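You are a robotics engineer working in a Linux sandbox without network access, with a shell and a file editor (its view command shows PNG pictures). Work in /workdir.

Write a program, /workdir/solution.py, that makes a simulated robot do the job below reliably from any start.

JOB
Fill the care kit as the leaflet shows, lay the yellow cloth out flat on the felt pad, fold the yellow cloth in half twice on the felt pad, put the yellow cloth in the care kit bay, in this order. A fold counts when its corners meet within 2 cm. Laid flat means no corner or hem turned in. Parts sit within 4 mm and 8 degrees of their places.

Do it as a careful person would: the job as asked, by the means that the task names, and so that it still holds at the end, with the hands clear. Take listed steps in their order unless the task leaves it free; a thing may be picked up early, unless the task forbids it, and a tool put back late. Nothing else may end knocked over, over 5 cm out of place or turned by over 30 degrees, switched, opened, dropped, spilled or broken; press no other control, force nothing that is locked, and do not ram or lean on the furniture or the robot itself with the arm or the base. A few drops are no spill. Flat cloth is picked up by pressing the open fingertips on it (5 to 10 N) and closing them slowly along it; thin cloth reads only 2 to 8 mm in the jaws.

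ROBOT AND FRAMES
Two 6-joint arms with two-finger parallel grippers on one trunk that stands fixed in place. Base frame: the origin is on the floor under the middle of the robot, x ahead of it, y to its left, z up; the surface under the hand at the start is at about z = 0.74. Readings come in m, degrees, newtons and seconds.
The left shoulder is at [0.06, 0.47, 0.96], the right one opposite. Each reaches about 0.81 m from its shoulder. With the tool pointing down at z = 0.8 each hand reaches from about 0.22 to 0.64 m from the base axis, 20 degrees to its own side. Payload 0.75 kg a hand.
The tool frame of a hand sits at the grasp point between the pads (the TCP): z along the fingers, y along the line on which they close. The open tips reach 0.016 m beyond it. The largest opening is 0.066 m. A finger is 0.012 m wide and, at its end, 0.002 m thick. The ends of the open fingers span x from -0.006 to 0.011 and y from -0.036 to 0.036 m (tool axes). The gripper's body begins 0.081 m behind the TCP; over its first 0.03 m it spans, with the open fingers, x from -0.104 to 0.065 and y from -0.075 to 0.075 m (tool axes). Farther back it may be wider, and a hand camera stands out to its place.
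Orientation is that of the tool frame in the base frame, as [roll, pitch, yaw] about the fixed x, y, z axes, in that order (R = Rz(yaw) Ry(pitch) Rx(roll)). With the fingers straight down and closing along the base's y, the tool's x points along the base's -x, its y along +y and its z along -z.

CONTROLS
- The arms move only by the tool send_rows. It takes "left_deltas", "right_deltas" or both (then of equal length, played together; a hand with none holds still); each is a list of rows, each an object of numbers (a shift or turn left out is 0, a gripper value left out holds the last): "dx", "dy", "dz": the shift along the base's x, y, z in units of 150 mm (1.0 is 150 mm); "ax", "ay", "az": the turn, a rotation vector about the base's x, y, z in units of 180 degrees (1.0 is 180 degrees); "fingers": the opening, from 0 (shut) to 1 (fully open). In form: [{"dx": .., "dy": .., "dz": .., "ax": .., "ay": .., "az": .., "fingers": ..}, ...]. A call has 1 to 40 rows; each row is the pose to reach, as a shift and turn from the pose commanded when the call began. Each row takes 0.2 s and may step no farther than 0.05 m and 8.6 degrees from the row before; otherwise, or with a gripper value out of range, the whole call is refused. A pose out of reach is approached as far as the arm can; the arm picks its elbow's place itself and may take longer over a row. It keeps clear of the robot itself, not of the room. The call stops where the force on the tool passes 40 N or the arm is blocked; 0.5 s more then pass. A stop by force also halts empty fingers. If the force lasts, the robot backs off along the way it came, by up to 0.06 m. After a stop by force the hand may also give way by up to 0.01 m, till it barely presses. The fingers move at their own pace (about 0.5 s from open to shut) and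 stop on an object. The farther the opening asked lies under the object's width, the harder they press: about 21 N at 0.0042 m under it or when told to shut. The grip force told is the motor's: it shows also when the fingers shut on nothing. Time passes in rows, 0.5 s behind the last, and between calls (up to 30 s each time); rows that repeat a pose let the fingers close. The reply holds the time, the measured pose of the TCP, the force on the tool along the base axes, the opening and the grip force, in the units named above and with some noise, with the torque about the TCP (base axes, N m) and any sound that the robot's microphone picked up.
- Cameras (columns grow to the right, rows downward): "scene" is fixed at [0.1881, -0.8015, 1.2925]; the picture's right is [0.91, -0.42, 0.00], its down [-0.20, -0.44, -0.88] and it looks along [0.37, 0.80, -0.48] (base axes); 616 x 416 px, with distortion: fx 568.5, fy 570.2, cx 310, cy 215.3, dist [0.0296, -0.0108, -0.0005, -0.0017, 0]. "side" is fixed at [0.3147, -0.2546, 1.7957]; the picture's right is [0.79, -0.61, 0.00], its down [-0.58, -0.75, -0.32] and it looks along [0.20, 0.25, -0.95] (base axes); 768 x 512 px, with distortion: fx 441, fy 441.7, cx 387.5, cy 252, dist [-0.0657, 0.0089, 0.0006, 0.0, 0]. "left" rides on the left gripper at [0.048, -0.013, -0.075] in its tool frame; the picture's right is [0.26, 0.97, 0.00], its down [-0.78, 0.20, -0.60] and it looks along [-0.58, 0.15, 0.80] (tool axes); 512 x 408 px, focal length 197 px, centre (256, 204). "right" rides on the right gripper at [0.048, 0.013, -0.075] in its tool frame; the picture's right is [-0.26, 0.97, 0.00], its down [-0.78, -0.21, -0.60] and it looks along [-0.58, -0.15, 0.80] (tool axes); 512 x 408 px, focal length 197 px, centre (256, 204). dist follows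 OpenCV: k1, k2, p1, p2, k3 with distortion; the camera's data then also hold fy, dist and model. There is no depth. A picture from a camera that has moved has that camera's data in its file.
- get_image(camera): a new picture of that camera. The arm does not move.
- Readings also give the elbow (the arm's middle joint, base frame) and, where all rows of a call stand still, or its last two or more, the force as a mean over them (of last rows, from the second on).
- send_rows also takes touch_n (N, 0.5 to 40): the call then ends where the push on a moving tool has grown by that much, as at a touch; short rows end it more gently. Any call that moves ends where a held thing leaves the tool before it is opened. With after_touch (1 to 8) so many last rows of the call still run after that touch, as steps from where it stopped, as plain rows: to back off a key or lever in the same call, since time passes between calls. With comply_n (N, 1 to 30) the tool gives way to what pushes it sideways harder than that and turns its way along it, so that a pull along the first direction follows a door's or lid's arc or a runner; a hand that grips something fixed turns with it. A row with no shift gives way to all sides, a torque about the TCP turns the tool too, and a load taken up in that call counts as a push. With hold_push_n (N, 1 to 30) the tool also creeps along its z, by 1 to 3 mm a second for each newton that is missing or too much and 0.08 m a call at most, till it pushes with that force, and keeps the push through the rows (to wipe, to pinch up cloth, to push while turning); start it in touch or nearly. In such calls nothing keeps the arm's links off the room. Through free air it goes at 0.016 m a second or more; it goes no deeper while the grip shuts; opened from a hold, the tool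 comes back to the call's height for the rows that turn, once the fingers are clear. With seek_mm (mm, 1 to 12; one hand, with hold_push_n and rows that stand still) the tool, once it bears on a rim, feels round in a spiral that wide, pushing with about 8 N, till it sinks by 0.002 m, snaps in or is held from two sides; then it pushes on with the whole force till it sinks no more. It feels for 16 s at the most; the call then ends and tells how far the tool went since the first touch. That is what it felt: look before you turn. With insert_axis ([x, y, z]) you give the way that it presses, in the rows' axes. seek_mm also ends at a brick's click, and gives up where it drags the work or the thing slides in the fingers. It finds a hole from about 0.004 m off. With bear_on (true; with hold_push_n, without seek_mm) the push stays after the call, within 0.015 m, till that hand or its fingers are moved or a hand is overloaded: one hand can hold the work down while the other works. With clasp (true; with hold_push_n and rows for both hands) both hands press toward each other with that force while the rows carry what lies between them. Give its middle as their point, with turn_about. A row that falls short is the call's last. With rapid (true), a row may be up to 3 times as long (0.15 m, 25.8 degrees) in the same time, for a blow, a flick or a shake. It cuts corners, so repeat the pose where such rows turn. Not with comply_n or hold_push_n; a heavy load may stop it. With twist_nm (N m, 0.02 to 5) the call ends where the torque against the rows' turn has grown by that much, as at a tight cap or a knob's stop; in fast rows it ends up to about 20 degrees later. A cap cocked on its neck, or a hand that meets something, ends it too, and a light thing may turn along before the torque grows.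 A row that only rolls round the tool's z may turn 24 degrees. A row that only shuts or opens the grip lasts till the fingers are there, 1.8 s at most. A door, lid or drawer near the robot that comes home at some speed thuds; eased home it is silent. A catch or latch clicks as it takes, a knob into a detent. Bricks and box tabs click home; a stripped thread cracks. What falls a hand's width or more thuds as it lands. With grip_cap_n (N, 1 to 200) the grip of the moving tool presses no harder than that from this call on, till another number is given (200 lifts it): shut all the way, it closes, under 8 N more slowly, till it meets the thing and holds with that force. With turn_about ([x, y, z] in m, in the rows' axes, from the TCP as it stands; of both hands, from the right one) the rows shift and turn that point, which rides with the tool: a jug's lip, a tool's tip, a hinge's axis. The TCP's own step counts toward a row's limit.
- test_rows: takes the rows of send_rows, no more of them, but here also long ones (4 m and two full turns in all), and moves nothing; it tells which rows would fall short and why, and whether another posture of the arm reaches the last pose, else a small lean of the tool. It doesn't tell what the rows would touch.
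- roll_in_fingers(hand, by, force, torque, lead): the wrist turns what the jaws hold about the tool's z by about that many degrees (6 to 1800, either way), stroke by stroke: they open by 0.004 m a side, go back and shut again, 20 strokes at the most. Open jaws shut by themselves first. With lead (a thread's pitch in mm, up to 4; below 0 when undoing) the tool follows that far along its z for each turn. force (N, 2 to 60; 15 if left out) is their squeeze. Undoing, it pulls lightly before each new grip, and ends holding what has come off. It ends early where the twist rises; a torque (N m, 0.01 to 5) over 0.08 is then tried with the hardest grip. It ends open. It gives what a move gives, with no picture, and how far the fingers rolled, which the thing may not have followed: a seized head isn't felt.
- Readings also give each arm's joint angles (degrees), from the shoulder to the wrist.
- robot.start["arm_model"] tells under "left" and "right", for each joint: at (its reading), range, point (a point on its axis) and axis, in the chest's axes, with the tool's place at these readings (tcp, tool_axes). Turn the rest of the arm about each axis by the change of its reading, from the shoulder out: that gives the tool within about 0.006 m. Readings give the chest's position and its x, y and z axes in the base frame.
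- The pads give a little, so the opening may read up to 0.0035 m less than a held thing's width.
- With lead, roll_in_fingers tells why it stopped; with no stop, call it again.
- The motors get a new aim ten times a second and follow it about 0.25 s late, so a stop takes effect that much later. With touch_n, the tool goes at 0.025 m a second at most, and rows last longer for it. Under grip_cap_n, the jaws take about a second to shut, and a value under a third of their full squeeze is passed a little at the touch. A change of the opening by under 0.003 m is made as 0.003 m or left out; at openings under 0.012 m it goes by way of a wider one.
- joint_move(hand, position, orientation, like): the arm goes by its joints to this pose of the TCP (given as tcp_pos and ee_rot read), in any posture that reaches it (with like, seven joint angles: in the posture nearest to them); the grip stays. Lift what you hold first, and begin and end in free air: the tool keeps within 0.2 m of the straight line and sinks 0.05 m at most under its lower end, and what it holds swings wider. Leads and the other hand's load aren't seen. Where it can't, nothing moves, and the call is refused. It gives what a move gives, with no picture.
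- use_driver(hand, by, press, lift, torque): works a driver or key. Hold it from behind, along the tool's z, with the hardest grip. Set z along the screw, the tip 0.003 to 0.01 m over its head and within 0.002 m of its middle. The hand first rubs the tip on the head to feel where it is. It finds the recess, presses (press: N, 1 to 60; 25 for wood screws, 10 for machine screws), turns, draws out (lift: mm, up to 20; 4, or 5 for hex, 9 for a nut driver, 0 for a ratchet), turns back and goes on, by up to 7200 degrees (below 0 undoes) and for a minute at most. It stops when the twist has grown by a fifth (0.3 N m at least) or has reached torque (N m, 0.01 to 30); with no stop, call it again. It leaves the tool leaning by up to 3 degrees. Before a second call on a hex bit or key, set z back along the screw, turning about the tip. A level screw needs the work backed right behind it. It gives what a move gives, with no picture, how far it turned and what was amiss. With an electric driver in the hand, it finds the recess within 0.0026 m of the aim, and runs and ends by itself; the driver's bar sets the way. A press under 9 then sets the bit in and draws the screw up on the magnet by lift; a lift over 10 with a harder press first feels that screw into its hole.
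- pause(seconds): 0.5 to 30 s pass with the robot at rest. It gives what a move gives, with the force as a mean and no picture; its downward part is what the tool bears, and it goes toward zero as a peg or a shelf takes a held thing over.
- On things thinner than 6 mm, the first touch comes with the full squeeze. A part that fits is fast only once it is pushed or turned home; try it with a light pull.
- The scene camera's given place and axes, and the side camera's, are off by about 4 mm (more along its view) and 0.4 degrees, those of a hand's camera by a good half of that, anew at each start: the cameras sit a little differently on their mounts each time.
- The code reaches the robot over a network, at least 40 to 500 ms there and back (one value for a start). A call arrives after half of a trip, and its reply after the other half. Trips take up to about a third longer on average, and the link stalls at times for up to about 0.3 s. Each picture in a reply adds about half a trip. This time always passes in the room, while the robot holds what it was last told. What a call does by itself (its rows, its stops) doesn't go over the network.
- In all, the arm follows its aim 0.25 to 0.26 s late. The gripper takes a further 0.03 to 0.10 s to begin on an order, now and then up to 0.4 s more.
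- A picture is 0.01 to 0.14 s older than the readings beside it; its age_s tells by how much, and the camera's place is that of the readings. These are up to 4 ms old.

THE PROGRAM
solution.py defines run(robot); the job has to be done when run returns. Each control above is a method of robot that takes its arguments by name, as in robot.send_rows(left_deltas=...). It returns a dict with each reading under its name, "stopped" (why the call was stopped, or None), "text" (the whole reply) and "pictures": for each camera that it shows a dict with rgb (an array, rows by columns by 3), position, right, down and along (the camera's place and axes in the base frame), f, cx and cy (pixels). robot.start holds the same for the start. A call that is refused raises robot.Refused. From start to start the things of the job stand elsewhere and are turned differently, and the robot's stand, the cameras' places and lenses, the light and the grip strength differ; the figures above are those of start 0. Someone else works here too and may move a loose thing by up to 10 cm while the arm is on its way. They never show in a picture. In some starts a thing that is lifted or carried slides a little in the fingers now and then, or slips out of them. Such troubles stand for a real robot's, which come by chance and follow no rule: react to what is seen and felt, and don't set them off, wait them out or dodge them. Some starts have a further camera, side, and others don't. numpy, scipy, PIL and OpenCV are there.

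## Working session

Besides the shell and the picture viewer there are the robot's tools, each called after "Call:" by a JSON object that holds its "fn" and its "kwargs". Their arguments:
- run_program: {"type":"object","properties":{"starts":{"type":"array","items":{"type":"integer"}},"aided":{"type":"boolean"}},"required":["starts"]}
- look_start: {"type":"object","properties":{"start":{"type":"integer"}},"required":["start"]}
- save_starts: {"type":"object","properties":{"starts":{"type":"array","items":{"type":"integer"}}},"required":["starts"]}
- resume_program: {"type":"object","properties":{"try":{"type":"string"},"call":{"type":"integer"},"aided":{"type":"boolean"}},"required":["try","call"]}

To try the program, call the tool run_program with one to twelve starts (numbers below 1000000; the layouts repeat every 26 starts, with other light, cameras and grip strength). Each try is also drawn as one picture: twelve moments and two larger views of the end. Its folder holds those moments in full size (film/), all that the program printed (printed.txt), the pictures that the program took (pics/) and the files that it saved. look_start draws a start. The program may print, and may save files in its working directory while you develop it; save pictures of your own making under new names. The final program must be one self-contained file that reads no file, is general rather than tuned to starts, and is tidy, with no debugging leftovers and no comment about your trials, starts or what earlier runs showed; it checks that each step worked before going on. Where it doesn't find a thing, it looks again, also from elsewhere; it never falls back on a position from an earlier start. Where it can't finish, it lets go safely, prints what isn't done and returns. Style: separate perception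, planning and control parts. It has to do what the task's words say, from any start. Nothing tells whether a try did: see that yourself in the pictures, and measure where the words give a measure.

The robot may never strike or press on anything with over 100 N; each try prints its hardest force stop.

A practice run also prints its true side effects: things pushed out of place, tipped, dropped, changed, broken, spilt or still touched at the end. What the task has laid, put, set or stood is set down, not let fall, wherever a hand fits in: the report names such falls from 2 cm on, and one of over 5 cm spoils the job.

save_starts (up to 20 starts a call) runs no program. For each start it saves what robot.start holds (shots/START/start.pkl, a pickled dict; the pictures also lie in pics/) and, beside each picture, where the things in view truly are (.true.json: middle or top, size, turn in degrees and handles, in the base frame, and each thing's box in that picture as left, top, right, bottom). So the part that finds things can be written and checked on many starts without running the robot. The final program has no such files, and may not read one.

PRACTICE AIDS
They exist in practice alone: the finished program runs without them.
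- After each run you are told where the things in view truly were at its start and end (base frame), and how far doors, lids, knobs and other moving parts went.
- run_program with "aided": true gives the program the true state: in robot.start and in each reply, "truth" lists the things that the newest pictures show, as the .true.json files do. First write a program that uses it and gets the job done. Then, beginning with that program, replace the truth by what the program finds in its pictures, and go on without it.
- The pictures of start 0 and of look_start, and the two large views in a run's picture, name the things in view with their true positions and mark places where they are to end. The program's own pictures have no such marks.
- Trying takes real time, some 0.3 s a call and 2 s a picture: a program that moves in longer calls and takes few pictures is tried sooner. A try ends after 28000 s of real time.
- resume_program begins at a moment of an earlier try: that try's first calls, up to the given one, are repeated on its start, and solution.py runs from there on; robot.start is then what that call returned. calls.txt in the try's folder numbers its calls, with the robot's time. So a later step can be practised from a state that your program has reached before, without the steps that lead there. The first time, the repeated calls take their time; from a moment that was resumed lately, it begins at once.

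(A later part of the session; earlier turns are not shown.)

```bash
cd /workdir/dev; cat src/a_geometry.py src/b_models.py
```

```text
import itertools
from dataclasses import dataclass, field

import cv2
import numpy as np
from scipy import ndimage
from scipy.optimize import linear_sum_assignment
from scipy.spatial.transform import Rotation

# ======================================================================================
# Geometry and kinematics
# ======================================================================================

UP = np.array([0.0, 0.0, 1.0])
DEG = np.pi / 180


def unit(v):
    v = np.asarray(v, float)
    return v / (np.linalg.norm(v, axis=-1, keepdims=True) + 1e-12)


def wrap(angle, period=2 * np.pi):
    return (angle + period / 2) % period - period / 2


def _plane_turn(angle, i, j):
    angle = np.asarray(angle, float)
    R = np.zeros(angle.shape + (3, 3))
    R[..., 3 - i - j, 3 - i - j] = 1
    R[..., i, i] = R[..., j, j] = np.cos(angle)
    R[..., j, i] = np.sin(angle)
    R[..., i, j] = -np.sin(angle)
    return R


def rot_y(angle):
    return _plane_turn(angle, 2, 0)


def rot_z(angle):
    return _plane_turn(angle, 0, 1)


def rot_exp(vector):
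    return Rotation.from_rotvec(vector).as_matrix()


def rot_log(R):
    return Rotation.from_matrix(R).as_rotvec()


def heading_vector(angle):
    return np.array([np.cos(angle), np.sin(angle), 0.0])


def tool_rotation(heading, lean):
    """Fingers down, closing level and across `heading`, their tips swung toward it by `lean`."""
    return rot_z(heading) @ rot_y(np.pi - np.asarray(lean, float))


@dataclass
class Pose:
    R: np.ndarray
    p: np.ndarray

    def __matmul__(self, other):
        return Pose(self.R @ other.R, self.R @ other.p + self.p)

    def inverse(self):
        return Pose(self.R.T, -self.R.T @ self.p)

    def apply(self, points):
        return np.asarray(points) @ self.R.T + self.p

    def local(self, points):
        return (np.asarray(points) - self.p) @ self.R

    def shifted(self, shift):
        return Pose(self.R, self.p + shift)

    def raised(self, height):
        return self.shifted(UP * height)

    def nudged(self, step):
        """Turned about its own origin by step[:3] and shifted by step[3:], in the parent's axes."""
        return Pose(rot_exp(step[:3]) @ self.R, self.p + step[3:])

    def step_to(self, other):
        return np.r_[rot_log(other.R @ self.R.T), other.p - self.p]

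    @property
    def yaw(self):
        return np.arctan2(self.R[1, 0], self.R[0, 0])


def upright(x, y, z, yaw=0.0):
    return Pose(rot_z(yaw), np.array([x, y, z], float))


def freedom(pose, turns=(), shifts=(), pivot=None):
    """Nudges of a pose, one a column: turns about axes through a pivot, and shifts."""
    arm = np.zeros(3) if pivot is None else pose.p - pivot
    columns = [np.r_[turn, np.cross(turn, arm)] for turn in turns]
    return np.array(columns + [np.r_[0, 0, 0, shift] for shift in shifts]).T


def sliding(pose, shift, turn):
    """The freedom of a thing that rests on a level surface."""
    return freedom(pose, [UP * turn], np.eye(3)[:2] * shift)


class Kinematics:
    """One arm: waist, shoulder, elbow and a spherical wrist. Joint values are its readings in radians."""

    JOINTS = [0, 1, 3, 4, 5, 6]
    REACH = 0.600
    EASY = np.array([0, 0, 0, 0, 1.0, 0])      # picks the posture with the wrist bent downward

    def __init__(self, model, chest):
        points = np.array(model["point"]) + chest
        self.side = float(np.sign(model["axis"][0][2]))
        self.shoulder = points[1]
        upper = points[3] - points[1]
        self.upper = np.linalg.norm(upper)
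        self.fore = np.linalg.norm(points[5] - points[3])
        self.hand = np.linalg.norm(np.array(model["tcp"]) + chest - points[5])
        outward = upper @ heading_vector(self.side * model["at"][0] * DEG)
        self.crook = np.arctan2(outward, upper[2]) - model["at"][1] * DEG
        self.limits = np.array(model["range"])[self.JOINTS] * DEG

    def chain(self, q):
        """Joint axes, points on them, tool rotation and TCP, for one posture or an array of them."""
        q = np.asarray(q, float)
        waist = rot_z(self.side * q[..., 0])
        upper = waist @ rot_y(q[..., 1] + self.crook)
        fore = waist @ rot_y(q[..., 1] + q[..., 2])
        rolled = fore @ rot_z(self.side * q[..., 3])
        tool = rolled @ rot_y(q[..., 4]) @ rot_z(self.side * q[..., 5])
        elbow = self.shoulder + self.upper * upper[..., 2]
        wrist = elbow + self.fore * fore[..., 2]
        shoulder = np.broadcast_to(self.shoulder, elbow.shape)
        axes = [self.side * waist[..., 2], waist[..., 1], waist[..., 1],
                self.side * fore[..., 2], rolled[..., 1], self.side * tool[..., 2]]
        points = [shoulder, shoulder, elbow, wrist, wrist, wrist]
        return np.stack(axes, -2), np.stack(points, -2), tool, wrist + self.hand * tool[..., 2]

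    def forward(self, q):
        return Pose(*self.chain(q)[2:])

    def jacobian(self, q):
        axes, points, _, tcp = self.chain(q)
        return np.vstack([axes.T, np.cross(axes, tcp - points).T])

    def postures(self, R, p):
        """Both elbow-up postures for tool poses, shape (..., 2, 6), and the wrist's distance from the shoulder."""
        w = p - self.hand * R[..., 2] - self.shoulder
        azimuth = np.arctan2(w[..., 1], w[..., 0])
        span = np.linalg.norm(w, axis=-1)
        cosine = (span ** 2 - self.upper ** 2 - self.fore ** 2) / (2 * self.upper * self.fore)
        bend = np.arccos(np.clip(cosine, -1, 1))
        upper = np.arctan2(np.hypot(w[..., 0], w[..., 1]), w[..., 2]) - np.arctan2(
            self.fore * np.sin(bend), self.upper + self.fore * np.cos(bend))
        M = np.swapaxes(rot_z(azimuth) @ rot_y(upper + bend), -1, -2) @ R
        pitch = np.arccos(np.clip(M[..., 2, 2], -1, 1))
        roll = np.arctan2(M[..., 1, 2], M[..., 0, 2])
        spin = np.arctan2(M[..., 2, 1], -M[..., 2, 0])
        arm = [self.side * azimuth, upper - self.crook, bend + self.crook]
        plain = np.stack(arm + [self.side * roll, pitch, self.side * spin], -1)
        flipped = np.stack(arm + [wrap(self.side * roll + np.pi), -pitch, wrap(self.side * spin + np.pi)], -1)
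        return np.stack([plain, flipped], -2), span

    def within_limits(self, q, margin=3 * DEG):
        return np.all((q > self.limits[:, 0] + margin) & (q < self.limits[:, 1] - margin), axis=-1)

    def inverse(self, pose, near, reach=REACH, margin=3 * DEG):
        """The posture for a pose that lies nearest to `near`, or None where there is none."""
        options, span = self.postures(pose.R, pose.p)
        options = [q for q in options if self.within_limits(q, margin)]
        if span > reach or not options:
            return None
        return min(options, key=lambda q: np.abs(q - near).sum())

    def gravity_torque(self, q):
        axes, points, _, tcp = self.chain(q)
        links = [(0.8, (points[1] + points[2]) / 2, 2), (0.75, (points[2] + points[3]) / 2, 3),
                 (0.6, (points[3] + tcp) / 2, 6)]
        torque = np.zeros(6)
        for mass, centre, carriers in links:
            torque[:carriers] -= 9.81 * mass * (axes * np.cross(centre - points, UP)).sum(1)[:carriers]
        return torque


# ======================================================================================
# Models: the shapes and colours of the things of the job, and of the gripper
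# ======================================================================================

TABLE = 0.74
WORK_AREA = np.array([[0.24, -0.66], [0.90, 0.66]])
TABLE_COLOUR = np.array([120.0, 150.0, 176.0])

# Mean and spread of log(red / green), log(blue / green) and log(brightness), with the table at TABLE_COLOUR.
MATERIALS = {
    "table": ([-0.20, 0.15, 5.02], [0.030, 0.022, 0.20]),
    "felt": ([-0.02, -0.01, 4.70], [0.028, 0.028, 0.15]),
    "wood": ([0.20, -0.31, 5.12], [0.080, 0.075, 0.33]),
    "cork": ([0.16, -0.29, 5.10], [0.060, 0.090, 0.33]),
    "paper": ([0.00, -0.03, 5.42], [0.030, 0.040, 0.17]),
    "label": ([0.00, -0.03, 5.00], [0.035, 0.035, 0.42]),
    "cloth": ([0.19, -0.91, 5.02], [0.055, 0.200, 0.25]),
    "amber": ([0.42, -0.40, 4.35], [0.170, 0.300, 0.35]),
    "black": ([-0.02, -0.02, 3.95], [0.050, 0.050, 0.40]),
    "lid": ([-0.38, -0.16, 4.62], [0.110, 0.060, 0.28]),
    "steel": ([-0.11, 0.06, 4.62], [0.080, 0.070, 0.25]),
    "handle": ([0.40, -0.28, 4.28], [0.110, 0.160, 0.25]),
    "brass": ([0.19, -0.62, 4.55], [0.080, 0.180, 0.20]),
    "bristle": ([0.04, -0.17, 5.28], [0.050, 0.090, 0.25]),
    "green": ([-0.22, -0.20, 4.85], [0.045, 0.035, 0.30]),
    "cream": ([0.04, -0.24, 5.12], [0.045, 0.100, 0.35]),
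    "orange": ([0.47, -0.60, 4.70], [0.100, 0.150, 0.35]),
    "red": ([0.68, -0.17, 4.35], [0.170, 0.090, 0.35]),
}


@dataclass
class Outline:
    """Points on edges. `contrast` weighs the colours so that they rise toward an edge's left, seen
    from above; where it is zero, any change of colour counts."""

    points: np.ndarray
    along: np.ndarray
    contrast: np.ndarray

    def where(self, keep):
        return Outline(self.points[keep], self.along[keep], self.contrast[keep])

    @staticmethod
    def of_lines(corners, spacing, contrast=(0, 0, 0)):
        points, along = [], []
        for a, b in zip(corners[:-1], corners[1:]):
            count = max(1, round(np.linalg.norm(b - a) / spacing))
            points += [a + (b - a) * (i + 1) / (count + 1) for i in range(count)]
            along += [unit(b - a)] * count
        return Outline(np.array(points), np.array(along), np.tile(np.array(contrast, float), (len(points), 1)))

    @staticmethod
    def join(outlines):
        return Outline(*[np.vstack([getattr(o, name) for o in outlines]) for name in ("points", "along", "contrast")])


@dataclass
class Solid:
    """An upright prism. `half` is (radius,) or the half sides of a rectangle. Its lower and upper rims
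    show as edges, set in by their bevels, unless those are None."""

    material: str
    bottom: float
    top: float
    half: tuple
    centre: tuple = (0.0, 0.0)
    bevels: tuple = (0.0003, 0.0003)

    @property
    def round(self):
        return len(self.half) == 1

    def rim(self, height, inset=0.0):
        """The corners round the prism, anticlockwise, the first one repeated."""
        if self.round:
            angles = np.linspace(0, 2 * np.pi, 41)
            corners = np.c_[np.cos(angles), np.sin(angles)]
        else:
            corners = np.array([[1, 1], [-1, 1], [-1, -1], [1, -1], [1, 1]])
        return np.c_[corners * np.subtract(self.half, inset) + self.centre, np.full(len(corners), height)]

    def distance(self, points):
        flat = np.abs(points[..., :2] - self.centre)
        if self.round:
            side = np.hypot(flat[..., 0], flat[..., 1]) - self.half[0]
        else:
            side = np.maximum(flat[..., 0] - self.half[0], flat[..., 1] - self.half[1])
        end = np.maximum(self.bottom - points[..., 2], points[..., 2] - self.top)
        return np.where((side > 0) & (end > 0), np.hypot(side, end), np.maximum(side, end))

    def skin(self, spacing):
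        """Patches of the surface: their middles, and their outward normals times their areas."""
        points, faces = [], []
        rim = self.rim(0)[::2] if self.round else self.rim(0)
        layers = max(1, round((self.top - self.bottom) / spacing))
        for a, b in zip(rim[:-1], rim[1:]):
            count = max(1, round(np.linalg.norm(b - a) / spacing))
            for i, j in itertools.product(range(count), range(layers)):
                height = self.bottom + (self.top - self.bottom) * (j + 0.5) / layers
                points.append(a + (b - a) * (i + 0.5) / count + UP * height)
                faces.append(np.cross(b - a, UP) / count * (self.top - self.bottom) / layers)
        sides = 2 * np.resize(self.half, 2)
        counts = np.maximum(2, np.round(sides / spacing)).astype(int)
        for cell in itertools.product(*map(range, counts)):
            place = ((np.array(cell) + 0.5) / counts - 0.5) * sides
            if not self.round or np.hypot(*place) < self.half[0]:
                points += [np.r_[place + self.centre, self.top], np.r_[place + self.centre, self.bottom]]
                faces += [UP * np.prod(sides / counts), -UP * np.prod(sides / counts)]
        return np.array(points), np.array(faces)

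    def outline(self, eye, spacing):
        """The edges and outlines that face an eye."""
        inset = 0.0 if self.round else self.bevels[0]
        low, high = self.rim(self.bottom + 0.001, inset), self.rim(self.top - 0.001, inset)
        facing = (np.cross(np.diff(low, axis=0), UP) * (eye - low[:-1])).sum(1) > 0
        sides = (facing != np.roll(facing, 1)) | (facing & (not self.round))
        lines = [np.array([low[i], high[i]]) for i in np.flatnonzero(sides) if any(self.bevels)]
        for height, bevel, whole in zip((self.bottom, self.top), self.bevels, (eye[2] < self.bottom, eye[2] > self.top)):
            if bevel is not None:
                rim = self.rim(height, bevel)
                lines += [rim[i:i + 2] for i in np.flatnonzero(facing | whole)]
        return [Outline.of_lines(line, spacing) for line in lines]


class Shape:
    """Solids stacked in a frame whose origin is the middle of the foot."""

    def __init__(self, solids, spacing=0.003, markings=None):
        self.solids, self.markings = solids, markings
        self.height = max(solid.top for solid in solids)
        self.radius = max(np.linalg.norm(solid.half) for solid in solids)
        self.extent = np.hypot(self.radius, self.height / 2)
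        self.round = all(solid.round for solid in solids)
        self.corners = np.vstack([solid.rim(z) for solid in solids for z in (solid.bottom, solid.top)])
        self.skin = []
        for solid in solids:
            points, faces = solid.skin(spacing)
            bare = self.distance(points + 0.0005 * unit(faces)) > 0
            self.skin.append((solid.material, points[bare], faces[bare]))

    def distance(self, points):
        return np.min([solid.distance(points) for solid in self.solids], axis=0)

    def rests(self):
        """Its ways to lie on the table other than upright, as poses with its middle over the origin."""
        turns = [rot_y(np.pi / 2)]
        if self.round and self.height < self.radius:
            turns.append(rot_y(np.pi))
        elif not self.round and len(set(self.solids[0].half)) > 1:
            turns.append(rot_y(np.pi / 2) @ rot_z(np.pi / 2))
        return [Pose(R, UP * (TABLE - (self.corners @ R[2]).min()) - R[:, 2] * [1, 1, 0] * self.height / 2) for R in turns]

    def outline(self, eye):
        return self.markings or Outline.join([line for solid in self.solids for line in solid.outline(eye, 0.0012)])


@dataclass
class Thing:
    shape: Shape
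    pose: Pose

    def distance(self, points):
        return self.shape.distance(self.pose.local(points))

    @property
    def middle(self):
        return self.pose.apply(UP * self.shape.height / 2)


@dataclass
class Part:
    """A part of the kit, held at one of the heights `grips` over its foot. Its pocket is a hollow in
    the tray's frame, in which it stands turned by `turn`."""

    name: str
    shape: Shape
    grips: tuple
    pocket: Solid
    turn: float = 0.0
    swatch: tuple = None

    @property
    def symmetry(self):
        """The least turn about its axis that leaves it as it was; zero for a round part."""
        half = self.shape.solids[0].half
        return 0.0 if self.shape.round else np.pi / 2 if half[0] == half[1] else np.pi

    @property
    def seat(self):
        return upright(*self.pocket.centre, self.pocket.bottom, self.turn)

    def width(self, azimuth, height):
        """What the fingers close on when they come from this azimuth."""
        half = next(solid.half for solid in self.shape.solids if solid.top >= height)
        return 2 * (half[0] if self.shape.round else np.abs([np.sin(azimuth), np.cos(azimuth)]) @ half)


TRAY_HEIGHT = 0.026
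BAY = Solid("wood", 0.006, TRAY_HEIGHT, (0.088, 0.088), (-0.054, 0.0))


def _pocket(u, v, depth, *half):
    return Solid("wood", TRAY_HEIGHT - depth, TRAY_HEIGHT, half, (u, v))


def _stick(colour, v, swatch):
    shape = Shape([Solid(colour, 0, 0.056, (0.007, 0.007))])
    return Part(f"{colour} filler stick", shape, (0.049,), _pocket(0.068, v, 0.014, 0.0078, 0.0078), swatch=swatch)


def _turned(*layers):
    """A round shape from layers of (material, top, radius, lower bevel, upper bevel), in millimetres."""
    solids, bottom = [], 0.0
    for material, top, radius, *bevels in layers:
        bevels = tuple(None if bevel is None else bevel / 1000 for bevel in bevels)
        solids.append(Solid(material, bottom, top / 1000, (radius / 1000,), bevels=bevels))
        bottom = top / 1000
    return Shape(solids)


# In the order of the leaflet. A stick's hole is the one beside the swatch of its colour.
PARTS = [
    Part("small oil bottle",
         _turned(("amber", 16.5, 17.2, 0.4, None), ("label", 51.2, 17.3, 0.01, 0.01), ("amber", 59, 17.1, None, None),
                 ("amber", 69.5, 13, None, None), ("black", 86, 10.4, 0.2, 1.5)),
         (0.047, 0.079), _pocket(0.116, 0.062, 0.014, 0.0179)),
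    Part("beeswax tin", _turned(("steel", 15.6, 25.2, 0.3, None), ("lid", 23.4, 25.2, 0.2, 0.9)),
         (0.023,), _pocket(0.116, 0.002, 0.009, 0.026)),
    Part("round wax dauber",
         _turned(("handle", 37.7, 12.1, 0.4, 0.01), ("brass", 48, 12.2, None, None), ("bristle", 73, 12.6, None, 0.9)),
         (0.040, 0.062), _pocket(0.116, -0.060, 0.014, 0.01285)),
    Part("cork rubbing block", Shape([Solid("cork", 0, 0.032, (0.025, 0.014))]),
         (0.028,), _pocket(0.064, -0.056, 0.014, 0.015, 0.026), turn=np.pi / 2),
    _stick("cream", 0.074, (0, 0.5, 0.5)),
    _stick("orange", 0.047, (0, -0.3, -0.7)),
    _stick("red", 0.020, (0, -0.8, -0.2)),
    _stick("black", -0.007, (-0.7, -0.3, 0)),
]


def _tray():
    body, darker = Solid("wood", 0, TRAY_HEIGHT, (0.150, 0.096)), (-0.5, -0.4, -0.1)
    lines = [Outline.of_lines(body.rim(TRAY_HEIGHT), 0.004, (1, 0, -0.3)),
             Outline.of_lines(BAY.rim(TRAY_HEIGHT), 0.004, darker)]
    for part in PARTS:
        lines.append(Outline.of_lines(part.pocket.rim(TRAY_HEIGHT), 0.0015, darker))
        if part.swatch:
            swatch = Solid("wood", 0, 0, (0.006, 0.008), (0.0483, part.pocket.centre[1]))
            lines.append(Outline.of_lines(swatch.rim(TRAY_HEIGHT), 0.002, part.swatch))
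    return Shape([body], 0.012, Outline.join(lines))


def _pad():
    body = Solid("felt", 0, 0.003, (0.175, 0.185))
    return Shape([body], 0.02, Outline.of_lines(body.rim(body.top), 0.005, (0.3, -0.3, -1)))


TRAY = _tray()
PAD = _pad()
STICK_BLOCK = Shape([Solid("green", 0, 0.018, (0.048, 0.040))], 0.006)
STICK_HOLES = np.array([[u, v, 0.006] for u in (-0.025, 0.025) for v in (-0.021, 0.021)])
LEAFLET = Shape([Solid("paper", 0, 0.297, (0.015, 0.21), (0.015, 0))], 0.02)
LEAFLET_REST = Pose(rot_y(27 * DEG), UP * TABLE)
SHAPES = {"tray": TRAY, "pad": PAD, "leaflet": LEAFLET, "stick block": STICK_BLOCK} | {part.name: part.shape for part in PARTS}
STANDING = upright(0, 0, TABLE)

# One finger in the tool's frame, y counted from its inner face, as two convex pieces.
FINGER = [
    np.array([[7.3, 0.9, 17.3], [7.3, 3, 17.3], [-1.2, 0, 15.5], [-27.9, 7.8, -53.4], [18.1, 6.6, -37.4],
              [14, 14, -14], [19, 19, -30], [-28, 20, -53]]) / 1000,
    np.array([[18, 6.6, -37], [21, 19, -31], [22, 27, -35], [23, 36, -44], [24, 40, -56], [22, 7, -62],
              [-28, 7.8, -53], [-28, 60, -70], [-20, 8, -75]]) / 1000,
]
# The straight edges of the right hand's open fingers that its camera sees against the room.
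FINGER_EDGES = np.array([[[-1.2, 32.9, 15.5], [-28.0, 40.5, -53.4]], [[-1.3, -32.9, 15.5], [-27.8, -40.9, -53.4]],
                         [[7.5, 36.1, 17.4], [14.5, 47.2, -13.8]], [[7.5, -36.1, 17.4], [14.4, -47.1, -13.9]]]) / 1000
# The rest of the gripper, as boxes from corner to corner: rail, camera, counterweight and motor.
GRIPPER = np.array([[[-30, -75, -105], [30, 75, -76]], [[30, -32, -105], [66, 32, -72]],
                    [[-118, -25, -140], [-30, 25, -90]], [[-34, -34, -200], [34, 34, -105]]]) / 1000
FOREARM_RADIUS = 0.04
PADS = np.array([0.002, 0.0, 0.006])       # the point between the fingers that is laid on a part's axis
TIPS = np.array([0.003, 0.0, 0.0165])
OPENING = 0.066
```

```bash
cd /workdir/dev; cat src/e_control.py src/f_job.py
```

```text
# ======================================================================================
# Control: one arm, moved to true poses in spite of its soft joints and their friction
# ======================================================================================


class Interrupted(Exception):
    """The robot ended a motion early."""


class Link:
    """The robot's controls, with its newest readings."""

    def __init__(self, robot):
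        self.robot = robot
        self.readings = robot.start

    def call(self, control, **arguments):
        self.readings = getattr(self.robot, control)(**arguments)
        return self.readings["stopped"]

    def picture(self, camera):
        return self.robot.get_image(camera=camera)["pictures"][camera]


class Arm(Hand):
    """Moves a hand. `aim` is the commanded posture, which leads the true one by sag and friction."""

    SAG = np.array([0, 0.175, 0.155, 1.1, 0.6, 0]) * DEG              # per N m of the links' weight
    GIVE = np.array([0.175, 0.175, 0.155, 1.1, 0.6, 1.1]) * DEG       # per N m of load
    FRICTION = np.array([0.15, 0.11, 0.36, 0.17, 0.18, 0.13]) * DEG
    LOADED_FRICTION = np.array([0, 0.11, 0, 0, 0, 0]) * DEG           # per N m of the links' weight
    NEGLIGIBLE = np.array([0.04, 0.05, 0.06, 0.15, 0.15, 0.2]) * DEG

    def __init__(self, link, hand, calibration):
        super().__init__(link, hand, calibration)
        self.aim = None

    def _lead(self, posture, way, push=None):
        """The command under which the joints come to rest at a posture, pushing with a force at the tips."""
        torque = -self.kin.gravity_torque(posture)
        friction = self.FRICTION + self.LOADED_FRICTION * np.abs(torque)
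        aim = posture - self.offsets + self.SAG * torque + way * friction
        if push is not None:
            aim = aim + self.GIVE * (self.kin.jacobian(posture)[3:].T @ push)
        return aim

    def swing(self, posture):
        """Goes by the joints to a posture, through free air."""
        aim = self._lead(posture, np.sign(posture - self.posture))
        pose = self.kin.forward(aim)
        self.aim = None
        stopped = self.link.call(
            "joint_move", hand=self.hand, position=pose.p.tolist(), like=np.insert(aim / DEG, 2, 0).tolist(),
            orientation=Rotation.from_matrix(pose.R).as_euler("xyz", degrees=True).tolist())
        if stopped:
            raise Interrupted(stopped)
        self.aim = aim

    def _send(self, aims, gaps=None):
        """Sends commanded postures as rows, with rows put in where a step is too long."""
        if self.aim is None:
            self.aim = self._lead(self.posture, 0)
        rows, last = [], self.aim
        for aim, gap in zip(aims, gaps or itertools.repeat(None)):
            step = self.kin.forward(last).step_to(self.kin.forward(aim))
            count = int(max(np.linalg.norm(step[:3]) / (7.5 * DEG), np.linalg.norm(step[3:]) / 0.044)) + 1
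            rows += [(between, gap) for between in np.linspace(last, aim, count + 1)[1:]]
            last = aim
        for first in range(0, len(rows), 40):
            origin, self.aim, deltas = self.kin.forward(self.aim), None, []
            for aim, gap in rows[first:first + 40]:
                step = origin.step_to(self.kin.forward(aim)) / np.repeat([np.pi, 0.15], 3)
                deltas.append(dict(zip(["ax", "ay", "az", "dx", "dy", "dz"], step.tolist())))
                if gap is not None:
                    deltas[-1]["fingers"] = float(np.clip(gap / OPENING, 0, 1))
            stopped = self.link.call("send_rows", **{self.hand + "_deltas": deltas})
            if stopped:
                raise Interrupted(stopped)
            self.aim = aim

    def follow(self, postures, push=None, gap=None):
        """Passes through postures, one a row. Each moving joint is led by its friction, and eased at the end."""
        aims, resting = [], self.posture
        for posture in postures:
            moving = np.abs(posture - resting) > self.NEGLIGIBLE
            aims.append(self._lead(posture, np.sign(posture - resting) * moving, push))
            resting = np.where(moving, posture, resting)
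        aims += [aims[-1]] + ([self._lead(resting, 0)] if push is None else [])
        self._send(aims, [gap] * len(aims))

    def line(self, poses, pace):
        """The postures along straight lines through poses, at most `pace` apart."""
        postures, start, near = [], self.pose, self.posture
        for end in poses:
            step = start.step_to(end)
            count = int(max(np.linalg.norm(step[3:]) / pace, np.linalg.norm(step[:3]) / (6 * DEG))) + 1
            for share in np.arange(1, count + 1) / count:
                near = self.kin.inverse(start.nudged(step * share), near, reach=0.6035, margin=1.5 * DEG)
                if near is None:
                    raise Interrupted("a pose on the way is out of reach")
                postures.append(near)
            start = end
        return postures

    def glide(self, *poses, pace=0.025, push=None, gap=None):
        self.follow(self.line(poses, pace), push, gap)

    def settle(self, pose, point, tolerance=0.0006, tries=3):
        """Edges up on a pose, by the three big joints, till a point of the tool is where that pose puts it."""
        for _ in range(tries):
            now = self.pose.apply(point)
            miss = pose.apply(point) - now
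            if np.hypot(*miss[:2]) < tolerance and abs(miss[2]) < 2.5 * tolerance:
                break
            axes, points, _, _ = self.kin.chain(self.posture)
            levers = np.vstack([np.cross(axes, now - points)[:3].T, 0.02 * np.eye(3)])
            change = np.linalg.lstsq(levers, np.r_[miss, 0, 0, 0], rcond=None)[0]
            self.follow([self.posture + np.r_[change, 0, 0, 0]])

    def grip(self, gap):
        """Sets the opening, with the arm at ease."""
        self._send([self._lead(self.posture, 0)] * 2, [None, gap])


# ======================================================================================
# The job
# ======================================================================================


class Mishap(Exception):
    """A step did not work out."""


class Job:
    def __init__(self, robot):
        self.link = Link(robot)
        self.calibration = Calibration(("left", "right"), Scene.LANDMARKS)
        self.left, self.right = self.arms = [Arm(self.link, hand, self.calibration) for hand in ("left", "right")]
        self.scene = Scene(self.link, self.calibration)
        self.parked = set()
        self.held = None

    # ---- getting about

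    def park(self, arm):
        if arm not in self.parked:
            pose = Pose(tool_rotation(0, 15 * DEG), np.array([0.38, arm.kin.shoulder[1], 1.0]))
            for posture in route(arm.kin, arm.posture, arm.kin.inverse(pose, Kinematics.EASY), self.scene.others()):
                arm.swing(posture)
            self.parked.add(arm)

    def travel(self, arm, posture):
        self.park(self.left if arm is self.right else self.right)
        self.parked.discard(arm)
        for stop in route(arm.kin, arm.posture, posture, self.scene.others(), self.held):
            arm.swing(stop)

    def look_at(self, arm, target, distance, turn=0, lean=5):
        posture = viewpoint(arm, np.array(target), distance, turn * DEG, lean * DEG, self.scene.others())
        if posture is None:
            raise Mishap("there is no place to look from")
        self.travel(arm, posture)
        arm.grip(OPENING)
        return self.scene.look(arm)

    # ---- the survey

    def find_landmark(self, name, arm, targets):
        for target in targets:
            if self.scene.find_landmark(name, arm, self.look_at(arm, [*target, TABLE], 0.38)):
                return self.scene.things[name].pose.p
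        raise Mishap(f"the {name} is not found")

    def survey(self):
        """Finds the things, and calibrates each arm by views of them from unlike postures."""
        tray = self.find_landmark("tray", self.right, [(0.53, -0.08), (0.5, 0.1), (0.55, -0.3)])
        for view in ((0.28, 60, 0), (0.30, -50, 20), (0.33, 0, 40)):
            self.look_at(self.right, tray, *view)
        for view in ((0.32, 0, 15), (0.30, -40, 35)):
            self.look_at(self.left, tray, *view)
        pad = self.find_landmark("pad", self.left, [(0.55, tray[1] + 0.32), (0.55, 0.4), (0.5, 0.15)])
        views = [self.look_at(self.left, pad, *view) for view in ((0.30, 60, 0), (0.30, -60, 10), (0.33, 20, 30))]
        views += self.overview()
        self.scene.find("leaflet", views)
        views = views[3:]
        for name in ["stick block"] + [part.name for part in PARTS if not part.swatch]:
            self.scene.find(name, views)
        self.scene.find_sticks(views)

    def overview(self):
        x, y, _ = self.scene.things["tray"].pose.p
        return [self.look_at(self.right, [x + ahead, y + aside, TABLE], 0.30, turn, 5)
                for ahead, aside, turn in ((-0.07, -0.2, 0), (0.1, -0.15, 50), (0.15, -0.22, 0))]

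    # ---- the parts

    def pick(self, part, grasp):
        arm, planned = grasp.arm, self.scene.things[part.name].pose
        held = Thing(part.shape, grasp.tool.inverse() @ planned)
        hover = hover_pose(arm.kin, grasp, self.scene.others())
        arm.grip(grasp.gap)
        self.travel(arm, arm.kin.inverse(aloft(hover), grasp.posture, reach=0.6035))
        arm.glide(hover)
        if not self.scene.refine(part.name, self.scene.look(arm)):
            raise Mishap(f"the {part.name} is no longer where it was")
        tool = self.scene.things[part.name].pose @ held.pose.inverse()
        arm.glide(tool.raised(0.02), tool, pace=0.015)
        arm.settle(tool, PADS, tolerance=0.0008, tries=2)
        arm.grip(0)
        miss = tool.step_to(arm.pose)
        miss = np.r_[(tool.R.T @ miss[:3]) * [1, 1, 0], (tool.R.T @ miss[3:]) * [1, 0, 1]]
        held = Thing(part.shape, Pose(rot_exp(miss[:3]), miss[3:]).inverse() @ held.pose)
        del self.scene.things[part.name]
        LOG(f"  gripped {arm.gap * 1000:.1f} of {grasp.width * 1000:.1f}")
        self.held = held
        arm.glide(arm.pose.raised(0.02), pace=0.007)
        self.check_hold(arm, grasp.width)

    def check_hold(self, arm, width):
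        if abs(arm.gap - width + 0.0015) > 0.004:
            self.held = None
            raise Mishap("the part is not in the fingers")
        held = self.scene.fit_held(arm.pose, self.scene.look(arm, self.held), self.held)
        if held is None:
            raise Mishap("the part is not made out in the fingers")
        self.held = held

    def insert(self, part, grasp, nominal):
        arm = grasp.arm
        seat = self.scene.things["tray"].pose.inverse() @ grasp.tool @ nominal
        depth = TRAY_HEIGHT - part.pocket.bottom

        def tool(height):
            return (self.scene.things["tray"].pose @ seat).raised(depth + height) @ self.held.pose.inverse()

        arm.glide(aloft(arm.pose, self.held))
        self.travel(arm, arm.kin.inverse(aloft(tool(0), self.held), grasp.posture, reach=0.6035))
        arm.glide(tool(0.02))
        self.check_hold(arm, grasp.width)
        for attempt in range(9):
            arm.glide(tool(0.004), pace=0.01)
            self.check_hold(arm, grasp.width)
            aside = 0.0013 * heading_vector(2.4 * attempt) * (attempt > 1)
            arm.settle(tool(0.003).shifted(aside), self.held.pose.p)
            LOG("  before", self.foot(arm, seat) - [0, 0, 1000 * depth])
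            arm.glide(tool(-0.0055).shifted(aside), pace=0.004)
            LOG("  down", self.foot(arm, seat) - [0, 0, 1000 * depth])
            if self.foot(arm, seat)[2] < 1000 * depth - 2:
                arm.glide(tool(-depth - 0.0005), pace=0.004)
                LOG("  floor", self.foot(arm, seat))
                if self.foot(arm, seat)[2] < 3.5:
                    break
        self.calibration.loosen("tray", [0.2 * DEG, 0.0007, 0.0007])
        arm.grip(grasp.gap)
        self.held = None
        self.scene.riders[part.name] = seat
        arm.glide(arm.pose.raised(0.02), pace=0.007)
        arm.glide(aloft(arm.pose))
        self.scene.look(arm)

    def foot(self, arm, seat):
        return ((self.scene.things["tray"].pose.local((arm.pose @ self.held.pose).p) - seat.p) * 1000).round(1)

    def bring(self, part):
        start = self.scene.things[part.name].pose
        goal = self.scene.things["tray"].pose @ part.seat
        pick, place, pose = plan_carry(self.arms, part, start, goal, self.scene.others(part.name))
        LOG(part.name, pick.hold, round(pick.cost, 1), round(place.cost, 1), pose is goal)
        self.pick(part, pick)
        self.insert(part, place, pick.tool.inverse() @ start)
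```

```bash
cd /workdir/dev; cat cx.py ck.py rec.py sl.py build.py m_c1.py
```

```text
"""cloth experiment helpers (development only)"""
import sys; sys.path.insert(0,'/workdir/dev')
from lib import *
from rec import *
import traceback,ck
PT=TABLE+0.003
class C:
    def __init__(s,robot,run,n):
        s.r=Rec(robot); s.J=ck.load(s.r,run,n); s.a=s.J.left; s.ims=[]
    def truth(s,tag=''):
        t=s.r.truth.get('yellow cloth')
        if t: print(tag,(np.array(t['own_corners'])*1000).round().astype(int).tolist(),'top',t['top_z'],'open',t['lies_open'])
        return t
    def snap(s,tag='',cams=('side',)):
        s.r.tag=tag
        for c in cams: s.J.link.picture(c)
        return s.truth(tag)
    def rot(s,p,psi=None,least=0,reach=.585):
        d=np.array(p[:2])-s.a.kin.shoulder[:2]
        psi=np.arctan2(d[1],d[0]) if psi is None else psi*DEG
        for th in range(least,95,2):
            R=tool_rotation(psi,th*DEG)
            if s.a.kin.postures(R,np.array(p)-R@TIPS)[1]<reach: return R
        print('no reach',p); return R
    def pose(s,p,psi=None,least=0):
        R=s.rot(p,psi,least); return Pose(R,np.array(p,float)-R@TIPS)
    def tip(s): return s.a.pose.apply(TIPS)
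    def away(s):
        s.a.glide(s.a.pose.raised(.06),pace=.03); s.J.parked.discard(s.a); s.J.park(s.a)
    def pinch(s,xy,psi=None,least=0,gap=.04,depth=.012,z=PT,rows=8):
        a=s.a; P=s.pose([*xy,z],psi,least)
        a.grip(gap); s.J.travel(a,a.kin.inverse(P.raised(.07),Kinematics.EASY,reach=.604))
        a.glide(P.raised(.015),P.raised(.002),pace=.02)
        a.glide(P,pace=.01,push=-UP*depth*500)
        z0=s.tip()[2]
        s.shut(rows)
        print('pinch',np.round(xy,3),'tip',s.tip().round(4),'z0',round(z0,4),'gap',a.gap)
    def carry(s,pts,psi=None,least=0,pace=.02):
        s.a.glide(*[s.pose(p,psi,least) for p in pts],pace=pace)
    def corners(s): return np.array(s.r.truth['yellow cloth']['own_corners'])+[-.004,.003,0]
    def shut(s,rows=8):
        a=s.a; aim=a.aim
        for k in range(4):
            n=max(1,int(a.gap/.005))
            try: a._send([aim]*(n+1),list(np.linspace(a.gap,0,n+1)[1:])+[0]); return
            except Interrupted as e: print('  int',a.gap,round(s.tip()[2]-PT,4))
    def nip(s,xy,h=.004,psi=None,gap=.055,least=0):
        a=s.a; P=s.pose([*xy,PT+h],psi,least)
        a.grip(gap); s.J.travel(a,a.kin.inverse(P.raised(.07),Kinematics.EASY,reach=.604))
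        a.glide(P.raised(.012),P,pace=.02); a.settle(P,TIPS,.0006,2); s.shut(); print('nip',np.round(xy,3),'z',round(s.tip()[2]-PT,4),'gap',a.gap)
    def slide(s,pts,push=3,gap=0.,psi=None,pace=.012):
        a=s.a; P=[s.pose([*p[:2],PT],psi) for p in pts]
        a.grip(gap); s.J.travel(a,a.kin.inverse(P[0].raised(.06),Kinematics.EASY,reach=.604))
        a.glide(P[0].raised(.015),P[0].raised(.002),pace=.02)
        a.glide(*P,pace=pace,push=-UP*push); e=s.tip(); a.glide(a.pose.raised(.01),a.pose.raised(.05)); print('slid to',e.round(3),np.round(pts[-1][:2],3))
    def sweep(s,pts,h=.004,gap=0.,psi=None,pace=.012):
        a=s.a; P=[s.pose([*p[:2],PT+h],psi) for p in pts]
        a.grip(gap); s.J.travel(a,a.kin.inverse(P[0].raised(.06),Kinematics.EASY,reach=.604))
        a.glide(P[0].raised(.015),P[0],pace=.02); z=s.tip()[2]
        a.glide(*P[1:],pace=pace); print('swept z',round(z-PT,4),round(s.tip()[2]-PT,4)); a.glide(a.pose.raised(.01),a.pose.raised(.05))
    def park(s): s.J.parked.discard(s.a); s.J.park(s.a)
    def head(s,p,d,period=np.pi):
        az=np.arctan2(*(np.array(p[:2])-s.a.kin.shoulder[:2])[::-1]); return np.degrees(az+wrap(np.arctan2(d[1],d[0])-az,period))
    def scoop(s,hem,inward,bite=.02,gap=.04,push=4,roll=1.3,layers=1):
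        a=s.a; psi=s.head(hem,np.cross(inward,UP)); inner=np.r_[hem[:2],PT]+inward*bite
        def P(g):
            p=inner-inward*g/2; R=rot_exp(np.cross(inward,UP)*roll*DEG)@s.rot(inner,psi); return Pose(R,p-R@TIPS)
        a.grip(gap); s.J.travel(a,a.kin.inverse(P(gap).raised(.06),Kinematics.EASY,reach=.604))
        a.glide(P(gap).raised(.02),P(gap).raised(.004),pace=.02); a.settle(P(gap).raised(.004),TIPS,.001,1)
        a.glide(P(gap),pace=.01,push=-UP*push); z0=s.tip()[2]
        for k in range(4):
            gs=np.linspace(a.gap,0,max(1,int(a.gap/.005))+1)[1:]; q=a.posture
            qs=[a.kin.inverse(P(g),q,reach=.604) for g in gs]
            try: a._send([a._lead(t,np.sign(qs[-1]-q),-UP*push) for t in qs+qs[-1:]],list(gs)+[0]); break
            except Interrupted: print(' int',a.gap)
        print('scoop z0',round(z0-PT,4),'gap',a.gap,((s.tip()-inner)*1000).round(1)); return psi
    def bis(s,i):
        K=s.corners(); return K[i]*[1,1,0]+UP*PT, unit((unit(K[i-1]-K[i])+unit(K[(i+1)%4]-K[i]))*[1,1,0])
    def take(s,i,n=None,h=None,inset=.014):
        for k in range(3):
            s.J.link.picture('side'); k0,n0=s.bis(i); m=n0 if n is None else unit(n); p=k0+m*(inset+.004*k); psi=s.head(p,m)
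            if h is None: s.pinch(p[:2],psi,gap=.044,depth=.008)
            else: s.nip(p[:2],h,psi,gap=.044)
            if s.a.gap>0.0008: return p,psi
            s.a.grip(.044); s.a.glide(s.a.pose.raised(.03))
        raise Mishap('no hold')
    def arc(s,p,q,height,psi,psi2=None,end=.012):
        psi2=psi if psi2 is None else psi2; q=np.r_[q[:2],PT+end]; P=[]
        for t in np.linspace(0,1,9)[1:]:
            u=(1-np.cos(np.pi*t))/2*.5+t*.5
            P.append(s.pose(p+(q-p)*u+UP*height*np.sin(np.pi*t),psi+(psi2-psi)*u))
        s.a.glide(*P,pace=.02)
    def release(s,gap=.03): s.a.grip(gap)
def main(body,run,n):
    def run_(robot):
        c=C(robot,run,n)
        try: body(c)
        except Exception: traceback.print_exc(file=sys.stdout)
        ck.save(c.J,c.r); c.r.done()
    return run_
"""checkpoints of a Job for resume_program (development only)"""
import pickle,glob,lib
def _ids():
    d={'shape:'+n:s for n,s in lib.SHAPES.items()}; d.update({'part:'+p.name:p for p in lib.PARTS}); return d
def save(job,rec,tag=''):
    back={id(v):k for k,v in _ids().items()}; back[id(rec)]='robot'
    rec.pause(seconds=0.5)
    class P(pickle.Pickler):
        def persistent_id(s,o): return back.get(id(o))
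    keep=job.link.readings; job.link.readings=None
    P(open(f'ck_{rec.n}.pkl','wb')).dump((job,rec.n,rec.truth)); job.link.readings=keep
    print('checkpoint',tag,'call',rec.n)
def load(rec,run,n):
    ids=_ids(); ids['robot']=rec
    class U(pickle.Unpickler):
        def persistent_load(s,k): return ids[k]
    job,rec.n,truth=U(open(f'/workdir/runs/{run}/ck_{n}.pkl','rb')).load(); rec.truth=truth|rec.truth
    job.link.readings=rec.start; return job
"""recording wrapper round the robot (development only)"""
import pickle,time,numpy as np
MODEL=pickle.load(open('/workdir/shots/0/start.pkl','rb'))['arm_model']
class Rec:
    def __init__(s,robot):
        s._r=robot; s.Refused=robot.Refused; s.start=robot.start; s.log=[]; s.n=0; s.truth={}; s.last={k:v for k,v in robot.start.items() if k!='pictures'}; s.t0=time.time(); s.tag=''
        s._t(robot.start)
    def _t(s,r):
        for t in r.get('truth') or []: s.truth[t['name']]=t
    def __getattr__(s,name):
        f=getattr(s._r,name)
        def g(**kw):
            s.n+=1; r=f(**kw); s._t(r)
            if name=='get_image':
                c=kw['camera']; s.log.append(dict(cam=c,pic=r['pictures'][c],read=s.last,truth=dict(s.truth),tag=s.tag,n=s.n))
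            else: s.last={k:v for k,v in r.items() if k not in('pictures','truth')}
            return r
        return g
    def done(s,**extra):
        pickle.dump(dict(start=s.start,log=s.log,**extra),open('log.pkl','wb')); print('real',round(time.time()-s.t0),'sim',s.last['clock'],'calls',s.n,'pics',len(s.log))
"""sheet of the pictures of a run: sl.py run cams cols size [from] [to]"""
import sys; from common import *
d=sorted(glob.glob('/workdir/runs/*/log.pkl'))[-1] if sys.argv[1]=='last' else glob.glob(f'/workdir/runs/{sys.argv[1]}*/log.pkl')[0]
L=pickle.load(open(d,'rb'))['log']
cams=sys.argv[2].split(','); cols=int(sys.argv[3]); sz=int(sys.argv[4]) if len(sys.argv)>4 else 400
def crop(c,p,e):
    if c in('left','right'): return p['rgb']
    pad=e['truth'].get('felt pad',{}).get('top',[.555,.215])
    R=np.array([p['right'],p['down'],p['along']]); q=R@(np.array([pad[0]-.02,pad[1],.76 if c=='side' else .85])-p['position']); u=q[:2]/q[2]*p['f']+[p['cx'],p['cy']]; w=.36*p['f']/q[2]
    return cv2.getRectSubPix(p['rgb'],(int(2*w),int(1.6*w)),tuple(map(float,u)))
ims=[]
for i,e in enumerate(L):
    if e['cam'] in cams:
        im=cv2.resize(crop(e['cam'],e['pic'],e),(sz,int(sz*.8)),interpolation=cv2.INTER_CUBIC); cv2.putText(im,f"{i} {e['tag']}",(4,14),0,.45,(255,0,0),1); ims.append(im)
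a=int(sys.argv[5]) if len(sys.argv)>5 else 0; b=int(sys.argv[6]) if len(sys.argv)>6 else None
save('a',sheet(ims[a:b],cols)); print(d,len(ims))
"""usage: build.py [dev main file]  -> dev/lib.py (always) and solution.py"""
import glob,sys
src=''.join(open(f).read() for f in sorted(glob.glob('/workdir/dev/src/[a-z]_*.py')))
open('/workdir/dev/lib.py','w').write(src)
if len(sys.argv)>1:
    open('/workdir/solution.py','w').write(src if sys.argv[1]=='final' else open('/workdir/dev/'+sys.argv[1]).read())
import sys; sys.path.insert(0,'/workdir/dev')
from cx import *
def body(c):
    c.a.grip(.044); c.a.glide(c.a.pose.raised(.04)); c.snap()
    K=c.corners(); K[:,2]=PT
    p,psi=c.take(2,n=[.25,-1,0]); c.arc(p,K[3]+[-.008,.008,0],.08,psi,-45 if psi<0 else 90); c.snap('held',('side','left')); c.release(.04); c.away(); c.snap('second'); c.J.look_at(c.a,[.5,.18,.75],.27,0,10); c.J.look_at(c.a,[.52,.13,.75],.27,70,10)
run=main(body,'041_start0',240)
```

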